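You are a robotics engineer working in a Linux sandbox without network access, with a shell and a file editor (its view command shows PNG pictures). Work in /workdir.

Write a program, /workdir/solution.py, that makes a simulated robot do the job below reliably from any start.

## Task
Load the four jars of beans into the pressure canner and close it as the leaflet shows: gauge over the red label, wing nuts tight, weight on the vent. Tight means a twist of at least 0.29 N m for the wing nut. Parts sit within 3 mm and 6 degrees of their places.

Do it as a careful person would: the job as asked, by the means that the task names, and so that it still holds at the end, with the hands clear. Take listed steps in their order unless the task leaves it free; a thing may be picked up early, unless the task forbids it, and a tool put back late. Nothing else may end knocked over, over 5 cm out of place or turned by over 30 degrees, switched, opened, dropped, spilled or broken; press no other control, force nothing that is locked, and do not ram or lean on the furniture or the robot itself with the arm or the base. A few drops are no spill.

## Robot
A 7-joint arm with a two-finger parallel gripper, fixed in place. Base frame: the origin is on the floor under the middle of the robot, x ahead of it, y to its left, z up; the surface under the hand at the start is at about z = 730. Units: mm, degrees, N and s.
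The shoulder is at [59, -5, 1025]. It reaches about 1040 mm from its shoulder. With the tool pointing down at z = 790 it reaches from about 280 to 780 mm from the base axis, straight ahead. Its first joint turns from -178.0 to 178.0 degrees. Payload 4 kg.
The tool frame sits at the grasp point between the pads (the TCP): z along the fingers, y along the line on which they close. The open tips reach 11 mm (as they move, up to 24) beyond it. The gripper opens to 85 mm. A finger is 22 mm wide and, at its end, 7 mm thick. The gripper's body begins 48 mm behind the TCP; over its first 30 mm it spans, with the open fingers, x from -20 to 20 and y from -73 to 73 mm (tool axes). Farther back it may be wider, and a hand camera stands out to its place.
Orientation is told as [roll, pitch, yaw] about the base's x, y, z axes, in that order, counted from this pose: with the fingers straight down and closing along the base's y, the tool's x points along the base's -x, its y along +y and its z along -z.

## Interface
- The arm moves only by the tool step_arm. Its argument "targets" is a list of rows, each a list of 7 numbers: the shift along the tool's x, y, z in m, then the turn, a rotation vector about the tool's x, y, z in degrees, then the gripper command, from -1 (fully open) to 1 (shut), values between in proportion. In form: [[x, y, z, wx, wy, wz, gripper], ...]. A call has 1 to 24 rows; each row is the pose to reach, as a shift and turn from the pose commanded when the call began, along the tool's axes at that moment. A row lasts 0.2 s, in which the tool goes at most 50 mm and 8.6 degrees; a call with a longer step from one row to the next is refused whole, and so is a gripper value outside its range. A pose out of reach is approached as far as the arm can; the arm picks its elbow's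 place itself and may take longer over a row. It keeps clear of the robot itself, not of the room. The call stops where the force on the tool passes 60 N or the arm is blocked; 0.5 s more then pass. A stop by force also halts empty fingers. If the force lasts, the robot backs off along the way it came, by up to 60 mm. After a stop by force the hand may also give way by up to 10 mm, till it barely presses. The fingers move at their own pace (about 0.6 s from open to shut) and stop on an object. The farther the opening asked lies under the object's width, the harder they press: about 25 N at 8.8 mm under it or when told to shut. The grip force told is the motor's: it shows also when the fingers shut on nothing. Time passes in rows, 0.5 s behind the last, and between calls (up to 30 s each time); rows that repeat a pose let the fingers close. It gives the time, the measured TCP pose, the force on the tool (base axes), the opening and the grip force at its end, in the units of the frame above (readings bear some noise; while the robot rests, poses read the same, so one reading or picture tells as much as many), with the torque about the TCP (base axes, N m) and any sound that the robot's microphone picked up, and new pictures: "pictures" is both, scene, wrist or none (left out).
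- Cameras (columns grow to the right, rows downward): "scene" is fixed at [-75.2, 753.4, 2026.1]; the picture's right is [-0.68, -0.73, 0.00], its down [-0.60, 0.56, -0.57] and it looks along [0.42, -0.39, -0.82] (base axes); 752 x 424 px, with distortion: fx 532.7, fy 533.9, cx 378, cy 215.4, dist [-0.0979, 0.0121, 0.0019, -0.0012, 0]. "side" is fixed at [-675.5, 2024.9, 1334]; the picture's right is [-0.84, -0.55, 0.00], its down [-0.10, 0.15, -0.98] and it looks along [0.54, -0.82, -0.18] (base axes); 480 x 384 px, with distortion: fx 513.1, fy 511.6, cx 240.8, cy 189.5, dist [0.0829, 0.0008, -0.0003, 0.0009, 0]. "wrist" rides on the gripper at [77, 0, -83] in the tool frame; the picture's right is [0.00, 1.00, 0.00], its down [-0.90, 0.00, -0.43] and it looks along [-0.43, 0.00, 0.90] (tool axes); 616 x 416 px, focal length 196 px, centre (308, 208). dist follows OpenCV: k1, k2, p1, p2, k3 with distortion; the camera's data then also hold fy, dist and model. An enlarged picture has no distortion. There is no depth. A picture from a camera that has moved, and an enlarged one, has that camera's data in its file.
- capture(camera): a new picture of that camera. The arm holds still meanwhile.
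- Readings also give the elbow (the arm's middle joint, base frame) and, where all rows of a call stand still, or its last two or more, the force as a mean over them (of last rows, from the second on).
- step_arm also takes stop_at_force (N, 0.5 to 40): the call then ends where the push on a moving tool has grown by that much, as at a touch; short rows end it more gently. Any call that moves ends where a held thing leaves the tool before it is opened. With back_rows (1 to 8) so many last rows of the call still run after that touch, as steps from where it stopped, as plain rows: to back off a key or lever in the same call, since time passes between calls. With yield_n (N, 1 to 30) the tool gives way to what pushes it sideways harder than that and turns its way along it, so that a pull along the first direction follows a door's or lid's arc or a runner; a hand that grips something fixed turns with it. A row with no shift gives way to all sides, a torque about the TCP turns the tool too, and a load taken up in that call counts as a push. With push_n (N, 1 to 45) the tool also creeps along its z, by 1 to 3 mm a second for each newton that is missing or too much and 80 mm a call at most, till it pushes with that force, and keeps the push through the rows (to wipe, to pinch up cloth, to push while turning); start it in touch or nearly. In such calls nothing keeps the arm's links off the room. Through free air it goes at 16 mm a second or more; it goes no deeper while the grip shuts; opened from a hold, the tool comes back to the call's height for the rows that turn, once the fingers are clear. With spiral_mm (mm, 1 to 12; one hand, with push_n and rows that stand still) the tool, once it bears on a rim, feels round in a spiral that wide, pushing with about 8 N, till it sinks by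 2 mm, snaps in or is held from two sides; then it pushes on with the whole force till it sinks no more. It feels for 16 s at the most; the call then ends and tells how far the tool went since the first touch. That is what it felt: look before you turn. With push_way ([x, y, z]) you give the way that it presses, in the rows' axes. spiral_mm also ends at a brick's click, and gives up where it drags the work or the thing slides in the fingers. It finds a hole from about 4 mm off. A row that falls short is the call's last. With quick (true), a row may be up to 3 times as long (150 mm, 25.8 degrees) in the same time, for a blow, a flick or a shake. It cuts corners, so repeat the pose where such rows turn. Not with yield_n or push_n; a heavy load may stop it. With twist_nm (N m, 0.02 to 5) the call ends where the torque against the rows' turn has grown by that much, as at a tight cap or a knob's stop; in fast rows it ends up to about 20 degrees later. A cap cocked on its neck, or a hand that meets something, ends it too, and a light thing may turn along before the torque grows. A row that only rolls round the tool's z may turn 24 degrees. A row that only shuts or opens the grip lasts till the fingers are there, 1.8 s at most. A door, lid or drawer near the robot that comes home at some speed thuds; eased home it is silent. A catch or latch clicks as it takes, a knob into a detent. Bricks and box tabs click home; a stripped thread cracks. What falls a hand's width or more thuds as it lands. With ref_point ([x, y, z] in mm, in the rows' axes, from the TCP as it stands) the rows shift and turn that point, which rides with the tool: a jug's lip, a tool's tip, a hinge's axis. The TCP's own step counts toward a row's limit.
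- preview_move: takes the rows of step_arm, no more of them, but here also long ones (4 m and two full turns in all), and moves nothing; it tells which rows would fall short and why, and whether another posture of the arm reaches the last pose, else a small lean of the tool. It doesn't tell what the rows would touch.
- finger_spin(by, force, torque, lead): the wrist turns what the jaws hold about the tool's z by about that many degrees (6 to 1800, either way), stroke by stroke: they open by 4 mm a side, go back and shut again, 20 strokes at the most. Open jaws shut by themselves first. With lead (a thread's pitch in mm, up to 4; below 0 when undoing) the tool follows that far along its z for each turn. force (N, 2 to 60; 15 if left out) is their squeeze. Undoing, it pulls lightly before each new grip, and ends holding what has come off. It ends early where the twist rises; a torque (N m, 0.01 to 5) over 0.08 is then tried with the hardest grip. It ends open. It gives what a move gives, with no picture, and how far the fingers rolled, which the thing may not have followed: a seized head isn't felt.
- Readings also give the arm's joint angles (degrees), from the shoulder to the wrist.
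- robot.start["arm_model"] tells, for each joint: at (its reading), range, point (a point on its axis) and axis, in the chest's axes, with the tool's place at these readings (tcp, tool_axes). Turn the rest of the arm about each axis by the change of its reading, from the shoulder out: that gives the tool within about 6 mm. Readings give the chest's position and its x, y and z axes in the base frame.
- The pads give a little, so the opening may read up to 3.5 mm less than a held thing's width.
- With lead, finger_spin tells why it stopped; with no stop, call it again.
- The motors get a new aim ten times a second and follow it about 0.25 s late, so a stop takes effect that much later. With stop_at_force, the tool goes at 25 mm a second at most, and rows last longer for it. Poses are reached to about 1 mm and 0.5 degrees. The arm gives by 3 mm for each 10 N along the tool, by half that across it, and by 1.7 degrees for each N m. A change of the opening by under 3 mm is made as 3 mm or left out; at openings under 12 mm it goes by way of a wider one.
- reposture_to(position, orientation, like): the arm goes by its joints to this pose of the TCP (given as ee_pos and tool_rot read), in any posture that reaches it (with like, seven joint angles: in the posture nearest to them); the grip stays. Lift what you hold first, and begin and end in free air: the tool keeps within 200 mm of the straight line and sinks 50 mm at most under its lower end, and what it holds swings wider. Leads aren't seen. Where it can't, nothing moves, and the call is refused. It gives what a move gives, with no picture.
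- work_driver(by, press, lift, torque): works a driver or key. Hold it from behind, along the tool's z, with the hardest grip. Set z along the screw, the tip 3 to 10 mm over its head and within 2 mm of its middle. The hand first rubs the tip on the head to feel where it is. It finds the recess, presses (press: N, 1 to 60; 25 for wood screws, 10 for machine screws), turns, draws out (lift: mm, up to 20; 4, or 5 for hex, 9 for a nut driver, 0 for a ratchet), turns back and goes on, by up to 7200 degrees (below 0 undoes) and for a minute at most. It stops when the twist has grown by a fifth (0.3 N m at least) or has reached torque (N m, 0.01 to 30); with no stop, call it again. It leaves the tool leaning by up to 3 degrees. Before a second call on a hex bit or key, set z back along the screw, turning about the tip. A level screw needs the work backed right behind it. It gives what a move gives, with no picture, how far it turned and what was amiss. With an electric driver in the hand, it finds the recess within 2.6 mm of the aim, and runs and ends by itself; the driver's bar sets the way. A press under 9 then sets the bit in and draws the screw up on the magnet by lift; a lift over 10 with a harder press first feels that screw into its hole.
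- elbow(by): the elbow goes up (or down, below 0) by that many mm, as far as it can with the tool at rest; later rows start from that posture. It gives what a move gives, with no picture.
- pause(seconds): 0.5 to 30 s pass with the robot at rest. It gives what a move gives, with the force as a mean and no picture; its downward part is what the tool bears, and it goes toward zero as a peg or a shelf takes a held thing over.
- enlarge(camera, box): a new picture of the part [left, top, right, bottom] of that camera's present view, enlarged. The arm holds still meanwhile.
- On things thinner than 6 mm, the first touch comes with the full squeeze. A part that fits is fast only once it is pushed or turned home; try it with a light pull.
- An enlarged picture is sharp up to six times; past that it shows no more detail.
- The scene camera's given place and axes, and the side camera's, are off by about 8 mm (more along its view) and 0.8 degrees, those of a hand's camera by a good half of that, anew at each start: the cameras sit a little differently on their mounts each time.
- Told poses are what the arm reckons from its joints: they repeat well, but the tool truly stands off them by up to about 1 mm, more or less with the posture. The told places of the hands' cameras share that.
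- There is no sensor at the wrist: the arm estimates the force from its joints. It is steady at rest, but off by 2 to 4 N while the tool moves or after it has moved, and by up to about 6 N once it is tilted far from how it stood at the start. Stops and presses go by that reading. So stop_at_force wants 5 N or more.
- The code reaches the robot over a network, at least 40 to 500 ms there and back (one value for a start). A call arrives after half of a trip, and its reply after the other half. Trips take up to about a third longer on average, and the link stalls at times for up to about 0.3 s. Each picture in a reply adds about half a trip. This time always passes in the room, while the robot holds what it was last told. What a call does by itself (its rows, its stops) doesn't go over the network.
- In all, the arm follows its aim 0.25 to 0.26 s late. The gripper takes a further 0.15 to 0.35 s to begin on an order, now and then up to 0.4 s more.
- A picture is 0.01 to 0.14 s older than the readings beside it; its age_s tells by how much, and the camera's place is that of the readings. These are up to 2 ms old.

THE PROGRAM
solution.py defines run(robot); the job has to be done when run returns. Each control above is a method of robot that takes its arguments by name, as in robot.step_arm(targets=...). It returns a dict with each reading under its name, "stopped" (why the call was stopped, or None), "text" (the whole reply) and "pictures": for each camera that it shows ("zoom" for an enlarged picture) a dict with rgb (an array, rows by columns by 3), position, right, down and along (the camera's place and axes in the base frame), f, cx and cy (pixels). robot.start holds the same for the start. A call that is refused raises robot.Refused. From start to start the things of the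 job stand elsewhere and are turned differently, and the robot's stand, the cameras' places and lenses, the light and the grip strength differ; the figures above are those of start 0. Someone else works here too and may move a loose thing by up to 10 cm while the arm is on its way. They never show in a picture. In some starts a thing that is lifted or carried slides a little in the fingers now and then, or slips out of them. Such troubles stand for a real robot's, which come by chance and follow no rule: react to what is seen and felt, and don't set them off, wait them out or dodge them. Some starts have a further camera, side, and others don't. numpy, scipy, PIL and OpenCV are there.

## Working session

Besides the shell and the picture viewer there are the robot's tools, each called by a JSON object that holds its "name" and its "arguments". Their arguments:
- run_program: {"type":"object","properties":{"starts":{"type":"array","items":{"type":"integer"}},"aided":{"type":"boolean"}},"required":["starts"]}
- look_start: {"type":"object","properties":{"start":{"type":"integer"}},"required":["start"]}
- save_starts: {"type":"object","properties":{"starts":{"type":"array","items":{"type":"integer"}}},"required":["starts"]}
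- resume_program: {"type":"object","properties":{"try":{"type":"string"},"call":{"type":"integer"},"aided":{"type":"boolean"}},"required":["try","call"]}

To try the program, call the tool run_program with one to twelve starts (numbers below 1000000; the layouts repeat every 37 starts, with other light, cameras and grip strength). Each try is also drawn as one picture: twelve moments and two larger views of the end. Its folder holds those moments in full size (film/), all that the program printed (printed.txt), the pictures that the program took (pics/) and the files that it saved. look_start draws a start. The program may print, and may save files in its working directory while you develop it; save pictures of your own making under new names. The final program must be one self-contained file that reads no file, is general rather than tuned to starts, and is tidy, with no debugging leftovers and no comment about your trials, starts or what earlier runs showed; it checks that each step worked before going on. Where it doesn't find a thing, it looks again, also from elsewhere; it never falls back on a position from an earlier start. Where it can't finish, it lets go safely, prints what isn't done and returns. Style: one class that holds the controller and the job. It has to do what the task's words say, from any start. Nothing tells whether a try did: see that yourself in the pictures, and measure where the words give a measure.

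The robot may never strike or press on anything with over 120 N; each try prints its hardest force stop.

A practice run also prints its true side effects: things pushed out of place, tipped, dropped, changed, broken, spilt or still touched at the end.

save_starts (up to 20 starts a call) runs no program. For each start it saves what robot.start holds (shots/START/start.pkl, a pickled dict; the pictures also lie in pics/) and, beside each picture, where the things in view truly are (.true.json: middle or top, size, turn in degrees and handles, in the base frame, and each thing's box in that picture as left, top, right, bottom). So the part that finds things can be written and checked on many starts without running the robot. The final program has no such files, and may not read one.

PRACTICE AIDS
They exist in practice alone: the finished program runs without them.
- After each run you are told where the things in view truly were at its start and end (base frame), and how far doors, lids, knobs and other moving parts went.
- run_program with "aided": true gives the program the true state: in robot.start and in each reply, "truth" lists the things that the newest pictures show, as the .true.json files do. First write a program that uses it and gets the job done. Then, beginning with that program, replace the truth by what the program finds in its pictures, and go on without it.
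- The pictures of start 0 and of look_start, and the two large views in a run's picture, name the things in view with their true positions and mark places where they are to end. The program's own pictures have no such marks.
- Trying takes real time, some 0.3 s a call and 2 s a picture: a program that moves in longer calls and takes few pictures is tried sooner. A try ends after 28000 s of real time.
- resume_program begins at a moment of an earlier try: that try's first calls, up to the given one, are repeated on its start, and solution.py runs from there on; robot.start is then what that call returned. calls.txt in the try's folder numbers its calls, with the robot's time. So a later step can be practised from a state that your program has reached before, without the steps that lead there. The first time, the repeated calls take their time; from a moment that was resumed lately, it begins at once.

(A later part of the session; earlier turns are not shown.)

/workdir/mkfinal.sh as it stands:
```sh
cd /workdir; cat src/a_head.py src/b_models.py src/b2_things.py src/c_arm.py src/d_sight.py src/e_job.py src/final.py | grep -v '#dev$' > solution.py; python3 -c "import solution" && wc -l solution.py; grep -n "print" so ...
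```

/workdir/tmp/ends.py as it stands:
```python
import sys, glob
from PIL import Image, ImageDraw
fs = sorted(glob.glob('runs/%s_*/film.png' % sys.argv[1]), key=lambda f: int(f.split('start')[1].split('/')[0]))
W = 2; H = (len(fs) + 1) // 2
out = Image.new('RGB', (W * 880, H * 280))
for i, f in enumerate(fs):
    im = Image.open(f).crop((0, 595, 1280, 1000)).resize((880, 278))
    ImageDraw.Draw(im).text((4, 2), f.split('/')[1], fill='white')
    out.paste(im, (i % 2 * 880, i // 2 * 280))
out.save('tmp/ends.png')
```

```bash
cd /workdir; sed -i 's/\btrials\b/guesses/g' src/d_sight.py; sed -n 195,235p src/d_sight.py; sh mkfinal.sh; sed -n 1,420p solution.py
```

```text
        def filled(image, frame, points):
            return sample(image, moves + self.project(view, apply(frame, thinned(points, 70)))).mean(1)

        def outlined(frame):
            seen = self.profiles(view, thinned(self.facing(kind, view, frame), 70), frame, 1.)
            across, down = seen.normals.T
            doubled = np.c_[across ** 2 - down ** 2, 2 * across * down]
            return (sample(field, moves + seen.pixels) * doubled).sum(2).mean(1)

        guesses = []
        for tilt, roll in shape.fallen.rests:
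            rest = pose(yaw=roll, lean=(0, tilt, 0)) @ pose(-shape.top / 2 * UP)
            columns = apply(np.linalg.inv(rest), grid + np.arange(-14, 15, 2)[:, None, None] * UP)
            depth = clearance(shape.solids, columns).min(0)
            body = cap = depth < -1
            if shape.fallen.tinted:
                cap = body & (columns[0, :, 2] > shape.fallen.tinted)
                body = body & ~cap
            around = (depth > 3) & (depth < 3 + 2 * cell)
            for yaw in range(0, 360, 10):
                bed = pose(middle, yaw)
                if on_lid:
                    scores = outlined(bed @ rest)
                else:
                    scores = filled(foreign, bed, grid[body]) - filled(foreign, bed, grid[around])
                scores *= np.sqrt(filled(own, bed, grid[cap]))
                guesses.append((scores.max(), pose(shifts[scores.argmax()]) @ bed @ rest))
        axis = stations((0, 0, 0), shape.top * UP, 5)
        guesses = [(score, frame) for score, frame in guesses if self.room(apply(frame, axis), from_above=on_lid) > 3]
        found = [(score, self.settle(kind, view, frame, 2 * cell)) for score, frame in best_first(guesses)[:12]]
        return best_first([(score * self.support(kind, view, frame), frame) for score, frame in found
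                           if self.in_view(kind, view, frame)])

    def settle(self, kind, view, frame, spread, rise=0.):
        """The pose of a thing that stands or lies near this one, with its slant kept and its height within rise."""
        shape = MODELS[kind]
        return self.fit(kind, [view], frame, (30, 30, rise, 0, 0, 10 * bool(shape.turns or not upright(frame))),
                        pose(apply(frame, shape.top / 2 * UP)), spread=spread)

    def tints(self, view, points):
1669 solution.py
1663:            print("Not done: " + "; ".join(name for name, _ in steps) + ". Cause: " + str(trouble))
"""Load four jars into the pressure canner and close it as the leaflet shows.

Poses are 4x4 matrices in mm. A thing's frame sits at the middle of its underside. The hand's
frame sits at the TCP, with z back along the fingers and x toward the hand camera.
"""
import contextlib
import functools
import itertools
from types import SimpleNamespace

import cv2
import numpy as np
from scipy.spatial.transform import Rotation

UP = np.array([0., 0., 1.])
EYE = np.eye(4)
UPPER_ARM, FOREARM, HAND_LENGTH, ARM_RADIUS = 420.8, 314.4, 309.5, 50.
MAX_REACH, MAX_BEND, MAX_MOMENT = 726., 112., 3600.
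CAMERA_PLACE = (77., 0., 83.)
TABLE_HEIGHT = 730.


def wrap(angle, period=360.):
    return (angle + period / 2) % period - period / 2


def toward(angle):
    """Level unit vectors at these bearings."""
    angle = np.radians(angle)
    return np.stack([np.cos(angle), np.sin(angle), np.zeros_like(angle)], -1)


def bearing(vector):
    return np.degrees(np.arctan2(vector[..., 1], vector[..., 0]))


def pose(at=(0, 0, 0), yaw=0., lean=(0, 0, 0)):
    """A pose turned about the vertical by yaw and then by the rotation vector lean."""
    frame = np.eye(4)
    frame[:3, :3] = (cv2.Rodrigues(np.radians(np.array(lean, float)))[0]
                     @ cv2.Rodrigues(np.radians(yaw) * UP)[0])
    frame[:3, 3] = at
    return frame


def split(frame):
    """The inverse of pose: place, yaw and lean."""
    axis = np.cross(UP, frame[:3, 2])
    size = np.linalg.norm(axis)
    lean = axis / max(size, 1e-9) * np.degrees(np.arctan2(size, frame[2, 2]))
    return frame[:3, 3].copy(), bearing((pose(lean=-lean) @ frame)[:3, 0]), lean


def gap(first, second):
    """The shift and the rotation vector from one pose to another, along the first one's axes."""
    step = np.linalg.inv(first) @ second
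    return step[:3, 3], Rotation.from_matrix(step[:3, :3]).as_rotvec(degrees=True)


def alike(first, second, shift, turn):
    return bool(np.all(np.linalg.norm(gap(first, second), axis=1) <= [shift, turn]))


def raised(frame, height):
    return pose(height * UP) @ frame


def apply(frame, points):
    return np.asarray(points) @ frame[:3, :3].T + frame[:3, 3]


def upright(frame):
    return frame[2, 2] > .5


def best_first(scored):
    return sorted(scored, key=lambda pair: -pair[0])


def apart(first, second):
    """The level distance between two poses."""
    return np.hypot(*(first[:2, 3] - second[:2, 3]))


def solid(bottom, top, radius=0., out=0., at=0., length=0., width=0., wall=np.inf):
    """An upright prism, out from the axis at the bearing at: a box with round corners, or a tube."""
    return SimpleNamespace(frame=pose(out * toward(at), at), bottom=bottom, top=top, radius=radius,
                           half=np.array([length, width]) / 2, wall=wall)


def clearance(solids, points, from_above=False):
    """How far points lie outside of all these solids; from above, what they overhang counts as inside."""
    least = np.inf
    for part in solids:
        local = (points - part.frame[:3, 3]) @ part.frame[:3, :3]
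        beside = np.abs(local[..., :2]) - part.half
        beside = (np.linalg.norm(np.maximum(beside, 0), axis=-1)
                  + np.minimum(beside.max(-1), 0) - part.radius)
        sides = [beside, -beside - part.wall, local[..., 2] - part.top, part.bottom - local[..., 2]]
        least = np.minimum(least, np.max(sides[:3] if from_above else sides, axis=0))
    return least


def squeeze(room):
    """The cost of passing something with only so much room."""
    return .25 * max(0, 12 - room) ** 2 + 20 * max(0, 2 - room)


def edge_rows(places, first, second, soft=False):
    """Edge points. Each row holds a place, the normals of the two faces that meet there, and
    whether the edge is soft, which is to say that it shows only as part of the outline."""
    places, first, second = np.broadcast_arrays(places, first, second)
    return np.hstack([places, first, second, np.full((len(places), 1), soft)])


def put(frame, edges):
    """Edge points carried into a frame."""
    turn = frame[:3, :3].T
    return np.hstack([apply(frame, edges[:, :3]), edges[:, 3:6] @ turn, edges[:, 6:9] @ turn, edges[:, 9:]])


def circle(radius, height, count):
    return radius * toward((np.arange(count) + .5) * 360 / count) + height * UP


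def ring(radius, height, count, middle=(0, 0, 0)):
    """Edge points of a level circle."""
    return edge_rows(middle + circle(radius, height, count), circle(1, 0, count), UP)


def level_grid(span, cell):
    steps = np.arange(-(span // cell), span // cell + 1) * cell
    return np.array([(x, y, 0) for x in steps for y in steps])


def thinned(points, count):
    return points[::len(points) // count + 1]


def stations(start, end, spacing):
    """Points spread along a line."""
    count = max(1, int(np.linalg.norm(np.subtract(end, start)) / spacing))
    return np.linspace(start, end, 2 * count + 1)[1::2]


def outline(part, height, spacing):
    """Edge points around a box."""
    corners = np.array([(1, -1, 0), (1, 1, 0), (-1, 1, 0), (-1, -1, 0)]) * [*part.half, 0] + height * UP
    return put(part.frame, np.vstack([
        edge_rows(stations(corners[side], corners[(side + 1) % 4], spacing), toward(90. * side), UP)
        for side in range(4)]))


def contour(profile):
    """The corners of a line of (x, z) pairs that runs anticlockwise, and the normals of its stretches."""
    corners = np.insert(np.array(profile, float), 1, 0, axis=1)
    normals = np.cross(np.diff(corners, axis=0), [0, 1, 0])
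    return corners, -normals / np.linalg.norm(normals, axis=1)[:, None]


def lathe(profile, spacing, count=36):
    """Soft edge points of a round body with this profile of (radius, height) pairs, from the bottom up."""
    corners, normals = contour(profile)
    left, right = (apply(pose(yaw=side * 180 / count), normals) for side in (1, -1))
    edges = [edge_rows(corners[1:-1], normals[:-1], normals[1:], True)]
    edges += [edge_rows(stations(start, end, spacing), *faces, True)
              for start, end, *faces in zip(corners, corners[1:], left, right)
              if np.linalg.norm(end - start) > spacing]
    return np.vstack([put(pose(yaw=yaw), np.vstack(edges)) for yaw in np.arange(count) * 360 / count])


def slab(profile, thickness, spacing):
    """Soft edge points of an upright plate with this profile of (x, z) pairs."""
    corners, normals = contour(profile)
    half = np.array([0, thickness / 2, 0])
    edges = [edge_rows(stations(corner - .8 * half, corner + .8 * half, spacing / 2), *faces, True)
             for corner, *faces in zip(corners[1:], normals, normals[1:])]
    edges += [edge_rows(stations(start, end, spacing) + side, normal, side, True)
              for start, end, normal in zip(corners, corners[1:], normals) for side in (half, -half)]
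    return np.vstack(edges)


@functools.lru_cache
def hand_blocks(opening):
    """Point lattices that fill the parts of the hand. The first seven show in its own camera."""
    half = opening / 2
    tip = -finger_tip(opening)
    knuckle = max(half + 31, 64)
    finger = [((-11, 11, half, half + 7.5, tip), (-11, 11, half, half + 13, tip + 36)),
              ((-12, 12, half, half + 10, tip + 33), (-14, 14, half, half + 31, tip + 48)),
              ((-14, 14, half, half + 31, tip + 48), (-20, 20, 5, knuckle, 62))]
    blocks = [np.multiply(block, [1, 1, side, side, 1]) for block in finger for side in (1, -1)]
    blocks += [((-25, 25, -35, 35, 50), (-30, 38, -45, 45, 85)),
               ((-20, 20, -64, 64, 62), (-20, 20, -66, 66, 96)),
               ((-34, 34, -34, 34, 100), (-36, 36, -36, 36, 230)),
               ((-45, 45, -45, 45, 250), (-55, 55, -55, 55, 360)),
               ((-53, -33, -18, 18, 84), (-53, -33, -18, 18, 122)),
               ((62, 96, -15, 15, 81), (40, 96, -15, 15, 120)),
               ((30, 73, -46, 46, 139), (30, 73, -46, 46, 166))]
    lattices = []
    for low, high in blocks:
        lattices.append(np.array([(x, y, z) for back, front, left, right, z in np.linspace(low, high, 4)
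                                  for x in np.linspace(back, front, 3) for y in np.linspace(left, right, 4)]))
    return lattices


def finger_tip(opening):
    """How far the finger tips reach beyond the TCP."""
    return np.sqrt(57.15 ** 2 - (opening / 2 - 4.9) ** 2) - 32


def edge_tensor(shades):
    """Per pixel: the colour gradient at twice its angle (two parts) and its energy."""
    across, down = (cv2.Sobel(shades, cv2.CV_32F, dx, 1 - dx, scale=1 / 8) for dx in (1, 0))
    return np.dstack([(across ** 2 - down ** 2).sum(2), (2 * across * down).sum(2),
                      (across ** 2 + down ** 2).sum(2)])


def tint(rgb):
    """The log ratios red/green and green/blue."""
    return -np.diff(np.log(rgb + 5.))


def among(values, low, high):
    return ((values > low) & (values < high)).all(-1)


def sample(image, pixels, way=cv2.INTER_LINEAR):
    """An image's values at a table of pixel places."""
    return cv2.remap(image, pixels.astype(np.float32), None, way, borderMode=cv2.BORDER_REPLICATE)


STUDS = (0., 120., 240.)
STUD_CIRCLE = 133.
VENT, DOME = 62.3, 29.


def holds(width, step, first=0, cost=0.):
    return [SimpleNamespace(yaw=yaw % 360, width=width, cost=cost) for yaw in range(first, first + 360, step)]


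def fallen(height, rests, tinted, sure, *grips):
    """How a thing lies when it has fallen over.

    height: that of its middle. rests: the pairs of tilt and turn about its axis at which it comes to rest.
    tinted: from where along its axis it has its tint. sure: the likeness from which a sighting counts.
    grips: for each way of taking it, the hand's yaw from the axis, the place along that, and the width.
    """
    return SimpleNamespace(height=height, rests=rests, tinted=tinted, sure=sure, holds=[
        SimpleNamespace(yaw=yaw + flip, along=along, width=width) for yaw, along, width in grips for flip in (0, 180)])


def model(solids, edges, **facts):
    """A kind of thing.

    solids, edges: its shape. circles: (radius, height) of the round edges by which it is spotted,
    in steps of cell mm. turns: the turn after which it looks the same, 0 if it is round.
    middle, extent: the height and radius of the space that a close picture of it shows.
    face, tint: points on top, and the range of the log ratios red/green and green/blue there.
    count: how many there are. seat_turns: the step between the turns at which it fits its seat.
    grip: the height at which the pads bear, and how far the TCP is behind that place.
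    holds: the ways that the hand may face, each with the width between the pads and a cost.
    fittings: solids of its own that the hand has to keep clear of.
    mass: in kg. farthest: the level distance from the shoulder up to which the arm lifts it well.
    guide: how far over its seat it meets what guides it there. post: what it is put onto.
    fallen: how it lies when it has fallen over.
    play: whether its seat leaves it room to stand off. fixed: whether it is a detail of the canner.
    """
    edges = np.vstack(edges)
    bare = (edges[:, 9] > 0) | (clearance(solids, edges[:, :3] + .8 * (edges[:, 3:6] + edges[:, 6:9])) > 0)
    facts = {"tint": ((-.15, -.15), (.15, .15)), "count": 1, "seat_turns": 15, "fittings": [], "mass": .1,
             "farthest": np.inf, "post": None, "fallen": None, "play": False, "fixed": False, **facts}
    return SimpleNamespace(solids=solids, edges=edges[bare], top=max(part.top for part in solids),
                           wide=facts["extent"] > 100, **facts)


def pot_model():
    """The first stud lies along x, the red label opposite it."""
    lugs = [solid(130, 143.6, out=129, at=at, length=34.5, width=26.2) for at in STUDS]
    studs = [solid(143, 167, 4, STUD_CIRCLE, at) for at in STUDS]
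    handles = [solid(94, 106, out=124, at=at, length=28, width=56) for at in (90, 270)]
    edges = [ring(112, 144, 100), ring(104, 144, 100)]
    edges += [outline(lug, lug.top, 3) for lug in lugs] + [outline(handle, handle.top, 4) for handle in handles]
    return model([solid(0, 144, 112, wall=8), *lugs, *studs, *handles], edges, circles=[(112, 144), (104, 144)],
                 cell=3., turns=360, middle=140, extent=175, face=circle(108, 144, 40))


def lid_model():
    """The vent lies along x, the gauge opposite it."""
    bar = solid(52, 64.3, length=18, width=96)
    bosses = [solid(6, 14.3, 13.7, STUD_CIRCLE, at) for at in STUDS]
    necks = [solid(6, 14, out=120, at=at, length=24, width=23) for at in STUDS]
    fittings = [solid(14, 26, 70), solid(20, 54.6, 5, VENT), solid(33, 77, out=68, at=180, length=24, width=44)]
    edges = [ring(111.5, 14, 90), ring(100, 14.4, 48), outline(bar, bar.top, 4)]
    edges += [ring(*size, 20, boss.frame[:3, 3]) for boss in bosses for size in ((13.85, 14.2), (4.7, 15))]
    return model([solid(0, 14, 111.5), bar, *bosses, *necks, *fittings], edges, circles=[(111.5, 14), (100, 14.4)],
                 cell=3., turns=360, middle=20, extent=175, face=circle(106, 14, 40), holds=holds(19.6, 180, 90),
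                 grip=(58, 5), fittings=fittings, mass=.9, farthest=738, seat_turns=360, guide=23)


def rack_model():
    """One of its four rings lies along x."""
    dots = [apply(pose(yaw=45.), [13.83 * x, 13.83 * y, 0]) for x in range(-6, 7) for y in range(-6, 7)]
    edges = [ring(100.2, 7, 120)] + [ring(2.8, 7, 4, dot) for dot in dots if 20 < np.hypot(*dot[:2]) < 88]
    return model([solid(0, 7, 100), solid(0, 100, 4), solid(100, 122, 11)], edges, circles=[(100, 7)],
                 cell=3., turns=90, middle=20, extent=130, face=circle(95, 7, 40),
                 holds=holds(21.6, 15), grip=(111, 7), mass=.25, farthest=835, seat_turns=90, guide=138, play=True)


def jar_model():
    edges = [lathe([(0, 0), (25.6, 0), (29.2, 3.6), (29.2, 80)], 5), ring(29.2, 77.4, 48), ring(27.2, 89.3, 48),
             ring(27.2, 103.5, 48), ring(21.4, 103.3, 24)]
    return model([solid(2, 82, 28.8), solid(82, 103.2, 26.9)], edges,
                 circles=[(27.3, 103.5)], cell=1.5, turns=0, middle=95, extent=55, face=circle(14, 103, 20),
                 tint=((0, .42), (.32, .9)), count=4, holds=holds(57.2, 15), grip=(88, 8), mass=.4, guide=31, play=True,
                 fallen=fallen(28.6, [(90, 90)], 91, .2, (0, 64, 57.2)))


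def nut_model():
    """Its wings lie along x."""
    wings = [solid(bottom, top, out=out, at=at, length=length, width=6) for at in (0, 180)
             for bottom, top, out, length in ((6, 18.5, 15, 8), (10, 21, 20.5, 5))]
    wing = slab([(11.7, 4.9), (19, 4.9), (23.6, 10.3), (23.7, 23.2), (7.5, 17.2)], 7.45, 2)
    hub = lathe([(0, 0), (11.8, 0), (11.8, 17.4), (0, 17.4)], 3)
    return model([solid(0, 17.3, 11.4), *wings], [hub, ring(4.25, 18, 20), wing, put(pose(yaw=180.), wing)],
                 circles=[(11.7, 17), (4.25, 18)], cell=1.2, turns=180, middle=15, extent=45, face=circle(8, 18, 20),
                 count=3, grip=(9.5, 17.5), guide=6, post="stud",
                 fallen=fallen(12., [(90, 70), (90, 110), (143.5, 90)], None, .42, (0, 16, 47.), (90, 9, 18.5)),
                 holds=holds(24., 180) + holds(24., 180, 20, 2.) + holds(24., 180, -20, 2.) + holds(47.5, 180, 90, 8.))


def weight_model():
    body = lathe([(0, 0), (16, 0), (16, 25), (15.45, 26.4), (14.1, 27), (10.9, 27), (10.9, 37.4), (10.15, 39.15),
                  (8.4, 39.9), (0, 39.9)], 3)
    return model([solid(0, 25, 15.5), solid(25, 38, 10.5)], [body, ring(10.9, 27.2, 24), ring(15.85, 25.4, 24)],
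                 circles=[(16, 24), (11, 38)], cell=1.2, turns=0, middle=25, extent=45, face=circle(6, 40, 20),
                 tint=((.25, -.2), (1.6, .25)), holds=holds(31.2, 15), grip=(15, 16), guide=19.6, post="vent",
                 fallen=fallen(15.8, [(90, 90)], 29, .25, (0, 17, 31.2), (90, 20, 40.)))


def ear_model():
    """An ear of the lid, with the stud that stands through it. Heights count from the lid's underside."""
    return model([solid(7, 14, 13.5, wall=8.2), solid(0, 28, 4)], [ring(13.85, 14.2, 40), ring(4.7, 15, 20)],
                 circles=[(13.85, 14.2), (4.7, 15)], cell=.8, turns=0, middle=20, extent=24, fixed=True)


def stud_model():
    return model([solid(0, 27.5, 3.6)], [ring(3, 29, 20), lathe([(3.95, 16), (3.95, 28), (3, 29)], 1.5)],
                 middle=22, extent=20, fixed=True)


def vent_model():
    flats = [put(pose(yaw=yaw), edge_rows(stations((7, -3.5, 32), (7, 3.5, 32), 1.7), toward(0.), UP))
             for yaw in np.arange(30., 360, 60)]
    return model([solid(0, 52.5, 3.6)], [ring(2.5, 54.6, 16), ring(4, 53, 24), lathe([(4, 33), (4, 53)], 2), *flats],
                 middle=45, extent=20, fixed=True)


MODELS = dict(pot=pot_model(), lid=lid_model(), rack=rack_model(), jar=jar_model(), nut=nut_model(),
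              weight=weight_model(), ear=ear_model(), stud=stud_model(), vent=vent_model())
PARTS = ("lid", "rack", "jar", "nut", "weight")
LABEL = np.array([112.5 * toward(at) + height * UP for at in np.arange(166., 195, 4) for height in (55, 70, 85)])
FAINT_EDGE = 1e-3
SURE, SURE_LYING, SURE_HELD = .5, .3, .35
GAPE, EMPTY = 18., 2.5
FORK_OPENING, FORK_LAG, FORK_END = 29., 38., -112.
BOSS_TOP, PITCH = 15., 1.25
SEARCH = ((0, 0), (-.8, 0), (.8, 0), (0, .8), (0, -.8), (0, 0), (-1.5, 0), (1.5, 0), (-1, 1), (-1, -1),
          (0, 0), (1, 1), (1, -1))
ON_TABLE = (30., 30., 0., 0., 0., 10.)


class Canner:
    """The arm's controller, its sight and the job."""

    def __init__(self, robot):
        self.robot = robot
        self.reading = {}
        self.things = []
        self.held, self.grasp = None, EYE
        self.last_lost = self.border = None
        self.offsets = []
        self.note(robot.start)
        self.opening = self.reading["width"]
        chest = np.array(self.reading["chest position"])
        self.shoulder = chest + np.array([*robot.start["arm_model"]["point"][0][:2], 0.])
        self.mount = np.linalg.inv(self.hand) @ self.told_camera(robot.start["pictures"]["wrist"])
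        self.mount[:3, 3] = CAMERA_PLACE
        self.mount_error = EYE
        self.table = TABLE_HEIGHT
        self.white = self.wood = np.zeros(2)

    # ------------------------------------------------------------------ arm

    def note(self, reply):
        """Keep the readings of a reply; tell whether the call ran to its end."""
        self.reading.update(reply)
        self.hand = pose(self.reading["ee_pos"] + np.median(self.offsets[-9:] or [np.zeros(3)], 0), 180.)
        self.hand[:3, :3] = Rotation.from_euler(
            "xyz", self.reading["tool_rot"], degrees=True).as_matrix() @ self.hand[:3, :3]
        if self.held:
            self.held.frame = self.hand @ np.linalg.inv(self.grasp)
        return not reply["stopped"]

    def azimuth(self, frame):
        return bearing(frame[..., :3, 3] - self.shoulder)

    def radius(self, frame):
        return apart(frame, pose(self.shoulder))

    def posture(self, hand):
        """Reach, wrist bend and wrist twist of the arm at these hand poses, with the elbow up."""
        wrist = hand[..., :3, 3] + HAND_LENGTH * hand[..., :3, 2] - self.shoulder
        reach = np.linalg.norm(wrist, axis=-1)
        fold = (FOREARM ** 2 + reach ** 2 - UPPER_ARM ** 2) / (2 * FOREARM * reach)
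        slope = (np.arcsin(wrist[..., 2] / reach) - np.arccos(np.clip(fold, -1, 1)))[..., None]
        forearm = toward(bearing(wrist)) * np.cos(slope) + UP * np.sin(slope)
        forearm = np.einsum("...i,...ij->...j", forearm, hand[..., :3, :3])
        return reach, np.degrees(np.arccos(np.clip(-forearm[..., 2], -1, 1))), -bearing(forearm)
```

```bash
cd /workdir; grep -n "guess" src/d_sight.py; sed -n 175,196p src/d_sight.py; cp solution.py /tmp/solution_final_v1.py; md5sum solution.py
```

```text
205:        guesses = []
222:                guesses.append((scores.max(), pose(shifts[scores.argmax()]) @ bed @ rest))
224:        guesses = [(score, frame) for score, frame in guesses if self.room(apply(frame, axis), from_above=on_lid) > 3]
225:        found = [(score, self.settle(kind, view, frame, 2 * cell)) for score, frame in best_first(guesses)[:12]]
                                spread=1.5 * MODELS[kind].cell)
                found.append((self.support(kind, view, spot), spot))
        return best_first(found)

    def lying(self, kind, view, place, span):
        """Likely poses of a fallen thing within span mm of a place on the table or the lid, the best first.

        The picture is from above. What tells the thing is its tint, and on the table an outline filled with
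        other than wood; on the lid, which is as grey as the thing, the outline itself.
        """
        shape = MODELS[kind]
        middle, cell = place + shape.fallen.height * UP, 1 + shape.top / 30
        on_lid = place[2] > self.table + DOME
        tints = tint(view.rgb) - self.white
        foreign = np.float32(view.clear * ~among(tints, self.wood - .2, self.wood + .2))
        own = np.float32(view.clear * among(tints, *shape.tint))
        field = cv2.GaussianBlur(view.tensor, (0, 0), .4 * cell * self.scale(view, kind, pose(place)))
        field = field[..., :2] / (field[..., 2:] + FAINT_EDGE / 2)
        shifts, grid = level_grid(span, cell), level_grid(20 * cell, cell)
        moves = (self.project(view, middle + shifts) - self.project(view, middle))[:, None]

        def filled(image, frame, points):
7984768194b833c299d4cdcdf273361b  solution.py
```

{"name": "run_program", "arguments": {"starts": [26,27,28,29,30,31,32,33,34,35,36]}}

```text
start 26: the program ran to its end; ended at 1650 s after 734 calls; force stops 0; side effects: none; picture: runs/061_start26/film.png
truly, at the start (base frame, mm): canner pot middle [537.0, 505.0, 813.0], turned -48.0 degrees; jar rack middle [347.0, 727.0, 792.0], turned -33.0 degrees; bean jar middle [86.0, 670.0, 782.0], turned -72.0 degrees; bean jar middle [176.0, 604.0, 782.0], turned -169.0 degrees; bean jar middle [277.0, 525.0, 782.0], turned -32.0 degrees; bean jar middle [313.0, 445.0, 782.0], turned 50.0 degrees; canner lid middle [832.0, 321.0, 768.0], turned -123.0 degrees; vent weight middle [728.0, 47.0, 750.0], turned -97.0 degrees; wing nut middle [386.0, 383.0, 742.0], turned 54.0 degrees; wing nut middle [596.0, 245.0, 742.0], turned 110.0 degrees; wing nut middle [695.0, 110.0, 742.0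], turned -91.0 degrees
truly, at the end (base frame, mm): canner pot middle [537.0, 504.0, 813.0], turned -49.0 degrees; jar rack middle [523.0, 492.0, 798.0], turned -49.0 degrees; bean jar middle [526.0, 552.0, 796.0], turned -70.0 degrees; bean jar middle [582.0, 488.0, 796.0], turned 106.0 degrees; bean jar middle [463.0, 496.0, 796.0], turned -105.0 degrees; bean jar middle [519.0, 432.0, 796.0], turned 71.0 degrees; canner lid middle [536.0, 504.0, 906.0], turned -48.0 degrees; vent weight middle [569.0, 534.0, 923.0], turned -56.0 degrees; wing nut middle [549.0, 362.0, 895.0], turned -7.0 degrees; wing nut middle [397.0, 535.0, 895.0], turned 32.0 degrees; wing nut middle [623.0, 580.0, 895.0], turned -155.0 degrees

start 27: the program ran to its end; ended at 1443 s after 731 calls; force stops 0; side effects: none; picture: runs/061_start27/film.png
truly, at the start (base frame, mm): canner pot middle [440.0, 456.0, 813.0], turned -35.0 degrees; jar rack middle [220.0, 736.0, 792.0], turned -147.0 degrees; bean jar middle [14.0, 673.0, 782.0], turned -39.0 degrees; bean jar middle [87.0, 572.0, 782.0], turned 8.0 degrees; bean jar middle [171.0, 490.0, 782.0], turned -43.0 degrees; bean jar middle [212.0, 373.0, 782.0], turned -150.0 degrees; canner lid middle [738.0, 282.0, 768.0], turned -46.0 degrees; vent weight middle [663.0, 85.0, 750.0], turned 113.0 degrees; wing nut middle [281.0, 327.0, 742.0], turned 116.0 degrees; wing nut middle [596.0, 152.0, 742.0], turned -80.0 degrees; wing nut middle [524.0, 215.0, 742.0], turned 74.0 degrees
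truly, at the end (base frame, mm): canner pot middle [440.0, 456.0, 813.0], turned -35.0 degrees; jar rack middle [430.0, 442.0, 798.0], turned 145.0 degrees; bean jar middle [488.0, 452.0, 796.0], turned -119.0 degrees; bean jar middle [370.0, 431.0, 796.0], turned -68.0 degrees; bean jar middle [440.0, 382.0, 796.0], turned -31.0 degrees; bean jar middle [419.0, 500.0, 796.0], turned -127.0 degrees; canner lid middle [440.0, 455.0, 906.0], turned -36.0 degrees; vent weight middle [465.0, 492.0, 923.0], turned 155.0 degrees; wing nut middle [486.0, 320.0, 895.0], turned 28.0 degrees; wing nut middle [297.0, 453.0, 895.0], turned -138.0 degrees; wing nut middle [506.0, 550.0, 895.0], turned 33.0 degrees

start 28: the program ran to its end; ended at 1751 s after 791 calls; force stops 0; side effects: none; picture: runs/061_start28/film.png
truly, at the start (base frame, mm): canner pot middle [562.0, -22.0, 813.0], turned -85.0 degrees; jar rack middle [600.0, 290.0, 792.0], turned -105.0 degrees; bean jar middle [375.0, 406.0, 782.0], turned -152.0 degrees; bean jar middle [395.0, 293.0, 782.0], turned -109.0 degrees; bean jar middle [402.0, 193.0, 782.0], turned -78.0 degrees; bean jar middle [368.0, 89.0, 782.0], turned 167.0 degrees; canner lid middle [658.0, -338.0, 768.0], turned 2.0 degrees; vent weight middle [469.0, -435.0, 750.0], turned -101.0 degrees; wing nut middle [468.0, -273.0, 742.0], turned 124.0 degrees; wing nut middle [361.0, -23.0, 742.0], turned 19.0 degrees; wing nut middle [414.0, -280.0, 742.0], turned 101.0 degrees
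truly, at the end (base frame, mm): canner pot middle [562.0, -22.0, 813.0], turned -85.0 degrees; jar rack middle [545.0, -24.0, 798.0], turned -175.0 degrees; bean jar middle [590.0, -62.0, 796.0], turned 118.0 degrees; bean jar middle [506.0, -69.0, 796.0], turned -96.0 degrees; bean jar middle [584.0, 23.0, 796.0], turned -56.0 degrees; bean jar middle [499.0, 15.0, 796.0], turned 100.0 degrees; canner lid middle [562.0, -22.0, 906.0], turned -85.0 degrees; vent weight middle [605.0, -18.0, 923.0], turned 95.0 degrees; wing nut middle [677.0, -12.0, 895.0], turned 164.0 degrees; wing nut middle [488.0, -144.0, 895.0], turned 119.0 degrees; wing nut middle [468.0, 85.0, 895.0], turned -179.0 degrees

start 29: the program ran to its end; ended at 1590 s after 736 calls; force stops 0; side effects: none; picture: runs/061_start29/film.png
truly, at the start (base frame, mm): canner pot middle [499.0, 453.0, 813.0], turned -46.0 degrees; jar rack middle [319.0, 683.0, 792.0], turned -43.0 degrees; bean jar middle [67.0, 648.0, 782.0], turned -48.0 degrees; bean jar middle [152.0, 573.0, 782.0], turned -45.0 degrees; bean jar middle [225.0, 502.0, 782.0], turned -48.0 degrees; bean jar middle [268.0, 415.0, 782.0], turned 161.0 degrees; canner lid middle [815.0, 319.0, 768.0], turned -46.0 degrees; vent weight middle [675.0, 104.0, 750.0], turned -76.0 degrees; wing nut middle [399.0, 300.0, 742.0], turned 91.0 degrees; wing nut middle [616.0, 245.0, 742.0], turned 66.0 degrees; wing nut middle [551.0, 169.0, 742.0], turned 103.0 degrees
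truly, at the end (base frame, mm): canner pot middle [499.0, 453.0, 813.0], turned -46.0 degrees; jar rack middle [486.0, 441.0, 798.0], turned -45.0 degrees; bean jar middle [545.0, 440.0, 796.0], turned -140.0 degrees; bean jar middle [486.0, 500.0, 796.0], turned -41.0 degrees; bean jar middle [485.0, 381.0, 796.0], turned -38.0 degrees; bean jar middle [425.0, 441.0, 796.0], turned 89.0 degrees; canner lid middle [497.0, 452.0, 906.0], turned -46.0 degrees; vent weight middle [529.0, 483.0, 923.0], turned -50.0 degrees; wing nut middle [518.0, 311.0, 895.0], turned -168.0 degrees; wing nut middle [581.0, 533.0, 895.0], turned 26.0 degrees; wing nut middle [358.0, 476.0, 895.0], turned 42.0 degrees

start 30: the program ran to its end; ended at 1610 s after 720 calls; force stops 0; side effects: none; picture: runs/061_start30/film.png
truly, at the start (base frame, mm): canner pot middle [505.0, 453.0, 813.0], turned -47.0 degrees; jar rack middle [296.0, 748.0, 792.0], turned -170.0 degrees; bean jar middle [76.0, 626.0, 782.0], turned 23.0 degrees; bean jar middle [152.0, 547.0, 782.0], turned -46.0 degrees; bean jar middle [246.0, 478.0, 782.0], turned -38.0 degrees; bean jar middle [284.0, 396.0, 782.0], turned 45.0 degrees; canner lid middle [728.0, 256.0, 768.0], turned 134.0 degrees; vent weight middle [610.0, 120.0, 750.0], turned 180.0 degrees; wing nut middle [557.0, 177.0, 742.0], turned -83.0 degrees; wing nut middle [734.0, 17.0, 742.0], turned 61.0 degrees; wing nut middle [400.0, 301.0, 742.0], turned -8.0 degrees
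truly, at the end (base frame, mm): canner pot middle [505.0, 453.0, 813.0], turned -48.0 degrees; jar rack middle [491.0, 441.0, 798.0], turned 133.0 degrees; bean jar middle [489.0, 381.0, 796.0], turned 28.0 degrees; bean jar middle [551.0, 439.0, 796.0], turned -128.0 degrees; bean jar middle [431.0, 443.0, 796.0], turned -106.0 degrees; bean jar middle [493.0, 501.0, 796.0], turned 69.0 degrees; canner lid middle [504.0, 453.0, 906.0], turned -47.0 degrees; vent weight middle [536.0, 482.0, 923.0], turned -141.0 degrees; wing nut middle [364.0, 481.0, 895.0], turned -146.0 degrees; wing nut middle [589.0, 531.0, 895.0], turned 28.0 degrees; wing nut middle [520.0, 311.0, 895.0], turned 106.0 degrees

start 31: the program ran to its end; ended at 1685 s after 766 calls; force stops 0; side effects: none; picture: runs/061_start31/film.png
truly, at the start (base frame, mm): canner pot middle [534.0, 520.0, 813.0], turned -47.0 degrees; jar rack middle [335.0, 747.0, 792.0], turned -22.0 degrees; bean jar middle [94.0, 660.0, 782.0], turned -42.0 degrees; bean jar middle [183.0, 578.0, 782.0], turned -70.0 degrees; bean jar middle [369.0, 391.0, 782.0], turned 129.0 degrees; bean jar middle [259.0, 525.0, 782.0], turned -24.0 degrees; canner lid middle [803.0, 365.0, 768.0], turned -135.0 degrees; vent weight middle [723.0, 205.0, 750.0], turned -126.0 degrees; wing nut middle [535.0, 207.0, 742.0], turned 113.0 degrees; wing nut middle [636.0, 128.0, 742.0], turned 89.0 degrees; wing nut middle [484.0, 298.0, 742.0], turned 112.0 degrees
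truly, at the end (base frame, mm): canner pot middle [534.0, 520.0, 813.0], turned -47.0 degrees; jar rack middle [520.0, 509.0, 798.0], turned -46.0 degrees; bean jar middle [461.0, 511.0, 796.0], turned -111.0 degrees; bean jar middle [580.0, 506.0, 796.0], turned -150.0 degrees; bean jar middle [518.0, 448.0, 796.0], turned 134.0 degrees; bean jar middle [522.0, 568.0, 796.0], turned -7.0 degrees; canner lid middle [532.0, 520.0, 906.0], turned -47.0 degrees; vent weight middle [564.0, 550.0, 923.0], turned -95.0 degrees; wing nut middle [551.0, 378.0, 895.0], turned 27.0 degrees; wing nut middle [618.0, 599.0, 895.0], turned 19.0 degrees; wing nut middle [393.0, 547.0, 895.0], turned 36.0 degrees; leaflet middle [556.0, 929.0, 863.0], turned -43.0 degrees

start 32: the program ran to its end; ended at 1503 s after 766 calls; force stops 0; side effects: none; picture: runs/061_start32/film.png
truly, at the start (base frame, mm): canner pot middle [640.0, 134.0, 813.0], turned -91.0 degrees; jar rack middle [627.0, 425.0, 792.0], turned -95.0 degrees; bean jar middle [554.0, 596.0, 782.0], turned -87.0 degrees; bean jar middle [447.0, 452.0, 782.0], turned -101.0 degrees; bean jar middle [454.0, 336.0, 782.0], turned -68.0 degrees; bean jar middle [427.0, 168.0, 782.0], turned -115.0 degrees; canner lid middle [754.0, -229.0, 768.0], turned -10.0 degrees; vent weight middle [507.0, -298.0, 750.0], turned 109.0 degrees; wing nut middle [445.0, 19.0, 742.0], turned 171.0 degrees; wing nut middle [540.0, -84.0, 742.0], turned -67.0 degrees; wing nut middle [443.0, -80.0, 742.0], turned 169.0 degrees
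truly, at the end (base frame, mm): canner pot middle [640.0, 134.0, 813.0], turned -91.0 degrees; jar rack middle [623.0, 134.0, 798.0], turned -91.0 degrees; bean jar middle [579.0, 92.0, 796.0], turned 41.0 degrees; bean jar middle [665.0, 176.0, 796.0], turned -108.0 degrees; bean jar middle [663.0, 91.0, 796.0], turned -167.0 degrees; bean jar middle [580.0, 178.0, 796.0], turned 168.0 degrees; canner lid middle [639.0, 134.0, 906.0], turned -91.0 degrees; vent weight middle [684.0, 133.0, 923.0], turned 161.0 degrees; wing nut middle [553.0, 21.0, 895.0], turned 178.0 degrees; wing nut middle [755.0, 132.0, 895.0], turned -8.0 degrees; wing nut middle [558.0, 251.0, 895.0], turned -175.0 degrees; leaflet middle [900.0, 334.0, 863.0], turned -90.0 degrees

start 33: the program ran to its end; ended at 1464 s after 702 calls; force stops 0; side effects: none; picture: runs/061_start33/film.png
truly, at the start (base frame, mm): canner pot middle [434.0, 394.0, 813.0], turned -49.0 degrees; jar rack middle [235.0, 589.0, 792.0], turned -45.0 degrees; bean jar middle [80.0, 659.0, 782.0], turned -76.0 degrees; bean jar middle [100.0, 504.0, 782.0], turned -55.0 degrees; bean jar middle [159.0, 421.0, 782.0], turned -36.0 degrees; bean jar middle [229.0, 323.0, 782.0], turned 89.0 degrees; canner lid middle [691.0, 213.0, 768.0], turned -47.0 degrees; vent weight middle [455.0, 47.0, 750.0], turned 129.0 degrees; wing nut middle [292.0, 228.0, 742.0], turned 146.0 degrees; wing nut middle [546.0, -5.0, 742.0], turned -117.0 degrees; wing nut middle [346.0, 140.0, 742.0], turned -155.0 degrees
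truly, at the end (base frame, mm): canner pot middle [434.0, 395.0, 813.0], turned -49.0 degrees; jar rack middle [420.0, 383.0, 798.0], turned -49.0 degrees; bean jar middle [480.0, 379.0, 796.0], turned -175.0 degrees; bean jar middle [360.0, 387.0, 796.0], turned -152.0 degrees; bean jar middle [416.0, 323.0, 796.0], turned -11.0 degrees; bean jar middle [425.0, 443.0, 796.0], turned 110.0 degrees; canner lid middle [434.0, 394.0, 906.0], turned -49.0 degrees; vent weight middle [468.0, 422.0, 923.0], turned 166.0 degrees; wing nut middle [446.0, 252.0, 895.0], turned -178.0 degrees; wing nut middle [295.0, 426.0, 895.0], turned -146.0 degrees; wing nut middle [521.0, 470.0, 895.0], turned 155.0 degrees; leaflet middle [432.0, 796.0, 863.0], turned -45.0 degrees

start 34: the program ran to its end; ended at 1816 s after 756 calls; force stops 0; side effects: none; picture: runs/061_start34/film.png
truly, at the start (base frame, mm): canner pot middle [569.0, 466.0, 813.0], turned -49.0 degrees; jar rack middle [392.0, 664.0, 792.0], turned -47.0 degrees; bean jar middle [167.0, 679.0, 782.0], turned 61.0 degrees; bean jar middle [199.0, 590.0, 782.0], turned -47.0 degrees; bean jar middle [295.0, 511.0, 782.0], turned -171.0 degrees; bean jar middle [370.0, 389.0, 782.0], turned 111.0 degrees; canner lid middle [832.0, 274.0, 768.0], turned -143.0 degrees; vent weight middle [581.0, 156.0, 750.0], turned -1.0 degrees; wing nut middle [451.0, 287.0, 742.0], turned -39.0 degrees; wing nut middle [619.0, 233.0, 742.0], turned 146.0 degrees; wing nut middle [660.0, 92.0, 742.0], turned 71.0 degrees
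truly, at the end (base frame, mm): canner pot middle [569.0, 466.0, 813.0], turned -49.0 degrees; jar rack middle [556.0, 453.0, 798.0], turned -49.0 degrees; bean jar middle [616.0, 449.0, 796.0], turned -23.0 degrees; bean jar middle [497.0, 457.0, 796.0], turned -127.0 degrees; bean jar middle [560.0, 513.0, 796.0], turned -150.0 degrees; bean jar middle [552.0, 394.0, 796.0], turned 146.0 degrees; canner lid middle [568.0, 466.0, 906.0], turned -49.0 degrees; vent weight middle [601.0, 496.0, 923.0], turned 56.0 degrees; wing nut middle [581.0, 323.0, 895.0], turned 6.0 degrees; wing nut middle [430.0, 497.0, 895.0], turned -151.0 degrees; wing nut middle [656.0, 541.0, 895.0], turned 15.0 degrees

start 35: the program ran to its end; ended at 1554 s after 742 calls; force stops 0; side effects: none; picture: runs/061_start35/film.png
truly, at the start (base frame, mm): canner pot middle [421.0, 387.0, 813.0], turned -45.0 degrees; jar rack middle [248.0, 622.0, 792.0], turned -68.0 degrees; bean jar middle [19.0, 561.0, 782.0], turned -34.0 degrees; bean jar middle [84.0, 492.0, 782.0], turned -48.0 degrees; bean jar middle [149.0, 423.0, 782.0], turned -26.0 degrees; bean jar middle [211.0, 331.0, 782.0], turned 16.0 degrees; canner lid middle [770.0, 275.0, 768.0], turned -45.0 degrees; vent weight middle [476.0, 190.0, 750.0], turned 76.0 degrees; wing nut middle [361.0, 166.0, 742.0], turned 166.0 degrees; wing nut middle [299.0, 223.0, 742.0], turned -9.0 degrees; wing nut middle [513.0, 90.0, 742.0], turned 69.0 degrees
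truly, at the end (base frame, mm): canner pot middle [421.0, 387.0, 813.0], turned -45.0 degrees; jar rack middle [409.0, 375.0, 798.0], turned -136.0 degrees; bean jar middle [410.0, 435.0, 796.0], turned -45.0 degrees; bean jar middle [469.0, 375.0, 796.0], turned -135.0 degrees; bean jar middle [408.0, 315.0, 796.0], turned -80.0 degrees; bean jar middle [348.0, 375.0, 796.0], turned -57.0 degrees; canner lid middle [420.0, 388.0, 906.0], turned -46.0 degrees; vent weight middle [452.0, 418.0, 923.0], turned 179.0 degrees; wing nut middle [503.0, 468.0, 895.0], turned -156.0 degrees; wing nut middle [442.0, 246.0, 895.0], turned 2.0 degrees; wing nut middle [280.0, 410.0, 895.0], turned 44.0 degrees

start 36: the program ran to its end; ended at 1741 s after 726 calls; force stops 0; side effects: none; picture: runs/061_start36/film.png
truly, at the start (base frame, mm): canner pot middle [524.0, 455.0, 813.0], turned -42.0 degrees; jar rack middle [303.0, 709.0, 792.0], turned -49.0 degrees; bean jar middle [86.0, 613.0, 782.0], turned -55.0 degrees; bean jar middle [165.0, 539.0, 782.0], turned 88.0 degrees; bean jar middle [227.0, 475.0, 782.0], turned -140.0 degrees; bean jar middle [446.0, 244.0, 782.0], turned -66.0 degrees; canner lid middle [815.0, 313.0, 768.0], turned 50.0 degrees; vent weight middle [730.0, 104.0, 750.0], turned -152.0 degrees; wing nut middle [349.0, 350.0, 742.0], turned -30.0 degrees; wing nut middle [268.0, 410.0, 742.0], turned -5.0 degrees; wing nut middle [517.0, 171.0, 742.0], turned -107.0 degrees
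truly, at the end (base frame, mm): canner pot middle [523.0, 455.0, 813.0], turned -42.0 degrees; jar rack middle [512.0, 442.0, 798.0], turned -43.0 degrees; bean jar middle [451.0, 439.0, 796.0], turned -139.0 degrees; bean jar middle [571.0, 444.0, 796.0], turned 14.0 degrees; bean jar middle [513.0, 382.0, 796.0], turned -125.0 degrees; bean jar middle [509.0, 502.0, 796.0], turned -9.0 degrees; canner lid middle [522.0, 455.0, 906.0], turned -42.0 degrees; vent weight middle [552.0, 488.0, 923.0], turned -131.0 degrees; wing nut middle [552.0, 315.0, 895.0], turned 11.0 degrees; wing nut middle [601.0, 540.0, 895.0], turned -153.0 degrees; wing nut middle [381.0, 470.0, 895.0], turned -149.0 degrees
```

```bash
cd /workdir; for d in runs/061_start*; do echo "$d: $(wc -c < $d/printed.txt 2>/dev/null) bytes printed"; cat $d/printed.txt 2>/dev/null | head -3; done; ls runs/061_start26; head -20 runs/061_start26/calls.txt | cut -c1-220; cat tmp/endchk.py; head -c 600 tmp/ends.txt; python3 tmp/ends.py 061
```

```text
runs/061_start26: 0 bytes printed
runs/061_start27: 0 bytes printed
runs/061_start28: 0 bytes printed
runs/061_start29: 0 bytes printed
runs/061_start30: 0 bytes printed
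runs/061_start31: 0 bytes printed
runs/061_start32: 0 bytes printed
runs/061_start33: 0 bytes printed
runs/061_start34: 0 bytes printed
runs/061_start35: 0 bytes printed
runs/061_start36: 0 bytes printed
calls.txt
film
film.png
pics
printed.txt
solution.py
1 5.1 s reposture_to
2 5.3 s capture
3 11.6 s step_arm
4 13.9 s step_arm
5 15.2 s step_arm
6 15.4 s enlarge
7 18.5 s step_arm
8 22.8 s step_arm
9 25.4 s step_arm
10 25.6 s enlarge
11 28.7 s step_arm
12 32.2 s step_arm
13 34.0 s step_arm
14 34.2 s enlarge
15 37.5 s step_arm
16 41.1 s step_arm
17 42.9 s step_arm
18 43.1 s enlarge
19 46.1 s step_arm
20 50.5 s step_arm
import re, sys, numpy as np
def u(a): return np.array([np.cos(np.radians(a)), np.sin(np.radians(a))])
def wrap(a,p): return (a+p/2)%p-p/2
# line: start; pot x y yaw; rack x y yaw; jars x y ...
for line in open('tmp/ends.txt'):
    v=[float(x) for x in line.split()]
    if not v: continue
    s=v[0]; pot=np.array(v[1:3])-17*u(v[3]+90); rack=np.array(v[4:6]); J=np.array(v[7:15]).reshape(4,2)
    f=lambda c,y:[min(np.linalg.norm(j-c-60*u(y+45+90*k)) for k in range(4)) for j in J]
    print(int(s),'rack %.1f %.0f'%(np.linalg.norm(rack-pot),wrap(v[6]-v[3],90)),'jar/rack',np.round(f(rack,v[6]),1),'jar/pot',np.round(f(pot,v[3]),1))
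46 427 478 -44 415 465 -135 415 525 355 465 475 464 416 405
47 576 459 -47 564 448 -47 624 444 566 507 561 389 503 450
48 631 42 -86 614 41 -176 574 -4 660 2 653 86 570 81
49 640 74 -94 624 76 -94 584 118 580 36 663 30 669 114
20 501 403 -47 487 391 -47 547 389 485 331 428 393 489 450
21 654 70 -90 638 70 -90 680 28 679 113 594 28 595 111
22 493 386 -45 481 373 -46 541 372 481 433 480 314 422 374
23 533 366 -46 521 355 44 522 414 520 295 581 354 461 355
24 433 467 -45 420 455 -45 420 516 420 395 480 455 360 455
25 595 262 -89 579 262 91 618 304 620 220 535 302 537 218
```

```bash
cd /workdir; sed -n '/def run/,$p' solution.py | tail -60; grep -n "0\.55\|\.55\|twist" solution.py | head -30
```

```text
def run(robot):
    Canner(robot).work()
412:        """Reach, wrist bend and wrist twist of the arm at these hand poses, with the elbow up."""
536:        reach, bend, twist = self.posture(hand)
537:        like = [float(angle) for angle in (self.azimuth(hand), 15, 0, 85, 0, bend, twist)]
1132:        reach, bend, twist = self.posture(np.array([hand, raised(hand, rise)]))
1137:                + 3 * max(0, max(abs(side), *abs(twist)) - 140)
1138:                + max(0, abs(wrap(twist - side)).max() - 35) + abs(side) / 60
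1382:            if max(unmoved, likeness) < .55:
1525:    def twist_felt(self):
1572:            if left > -1 or self.roll(left, stride, twist_nm=.45):
1577:                felt.append(self.twist_felt() - idle)
1578:                if felt[-1] > .7 or sum(twist > .55 for twist in felt) > 1:
1590:            idle.append(self.twist_felt())
1600:            idle.append(self.twist_felt())
```

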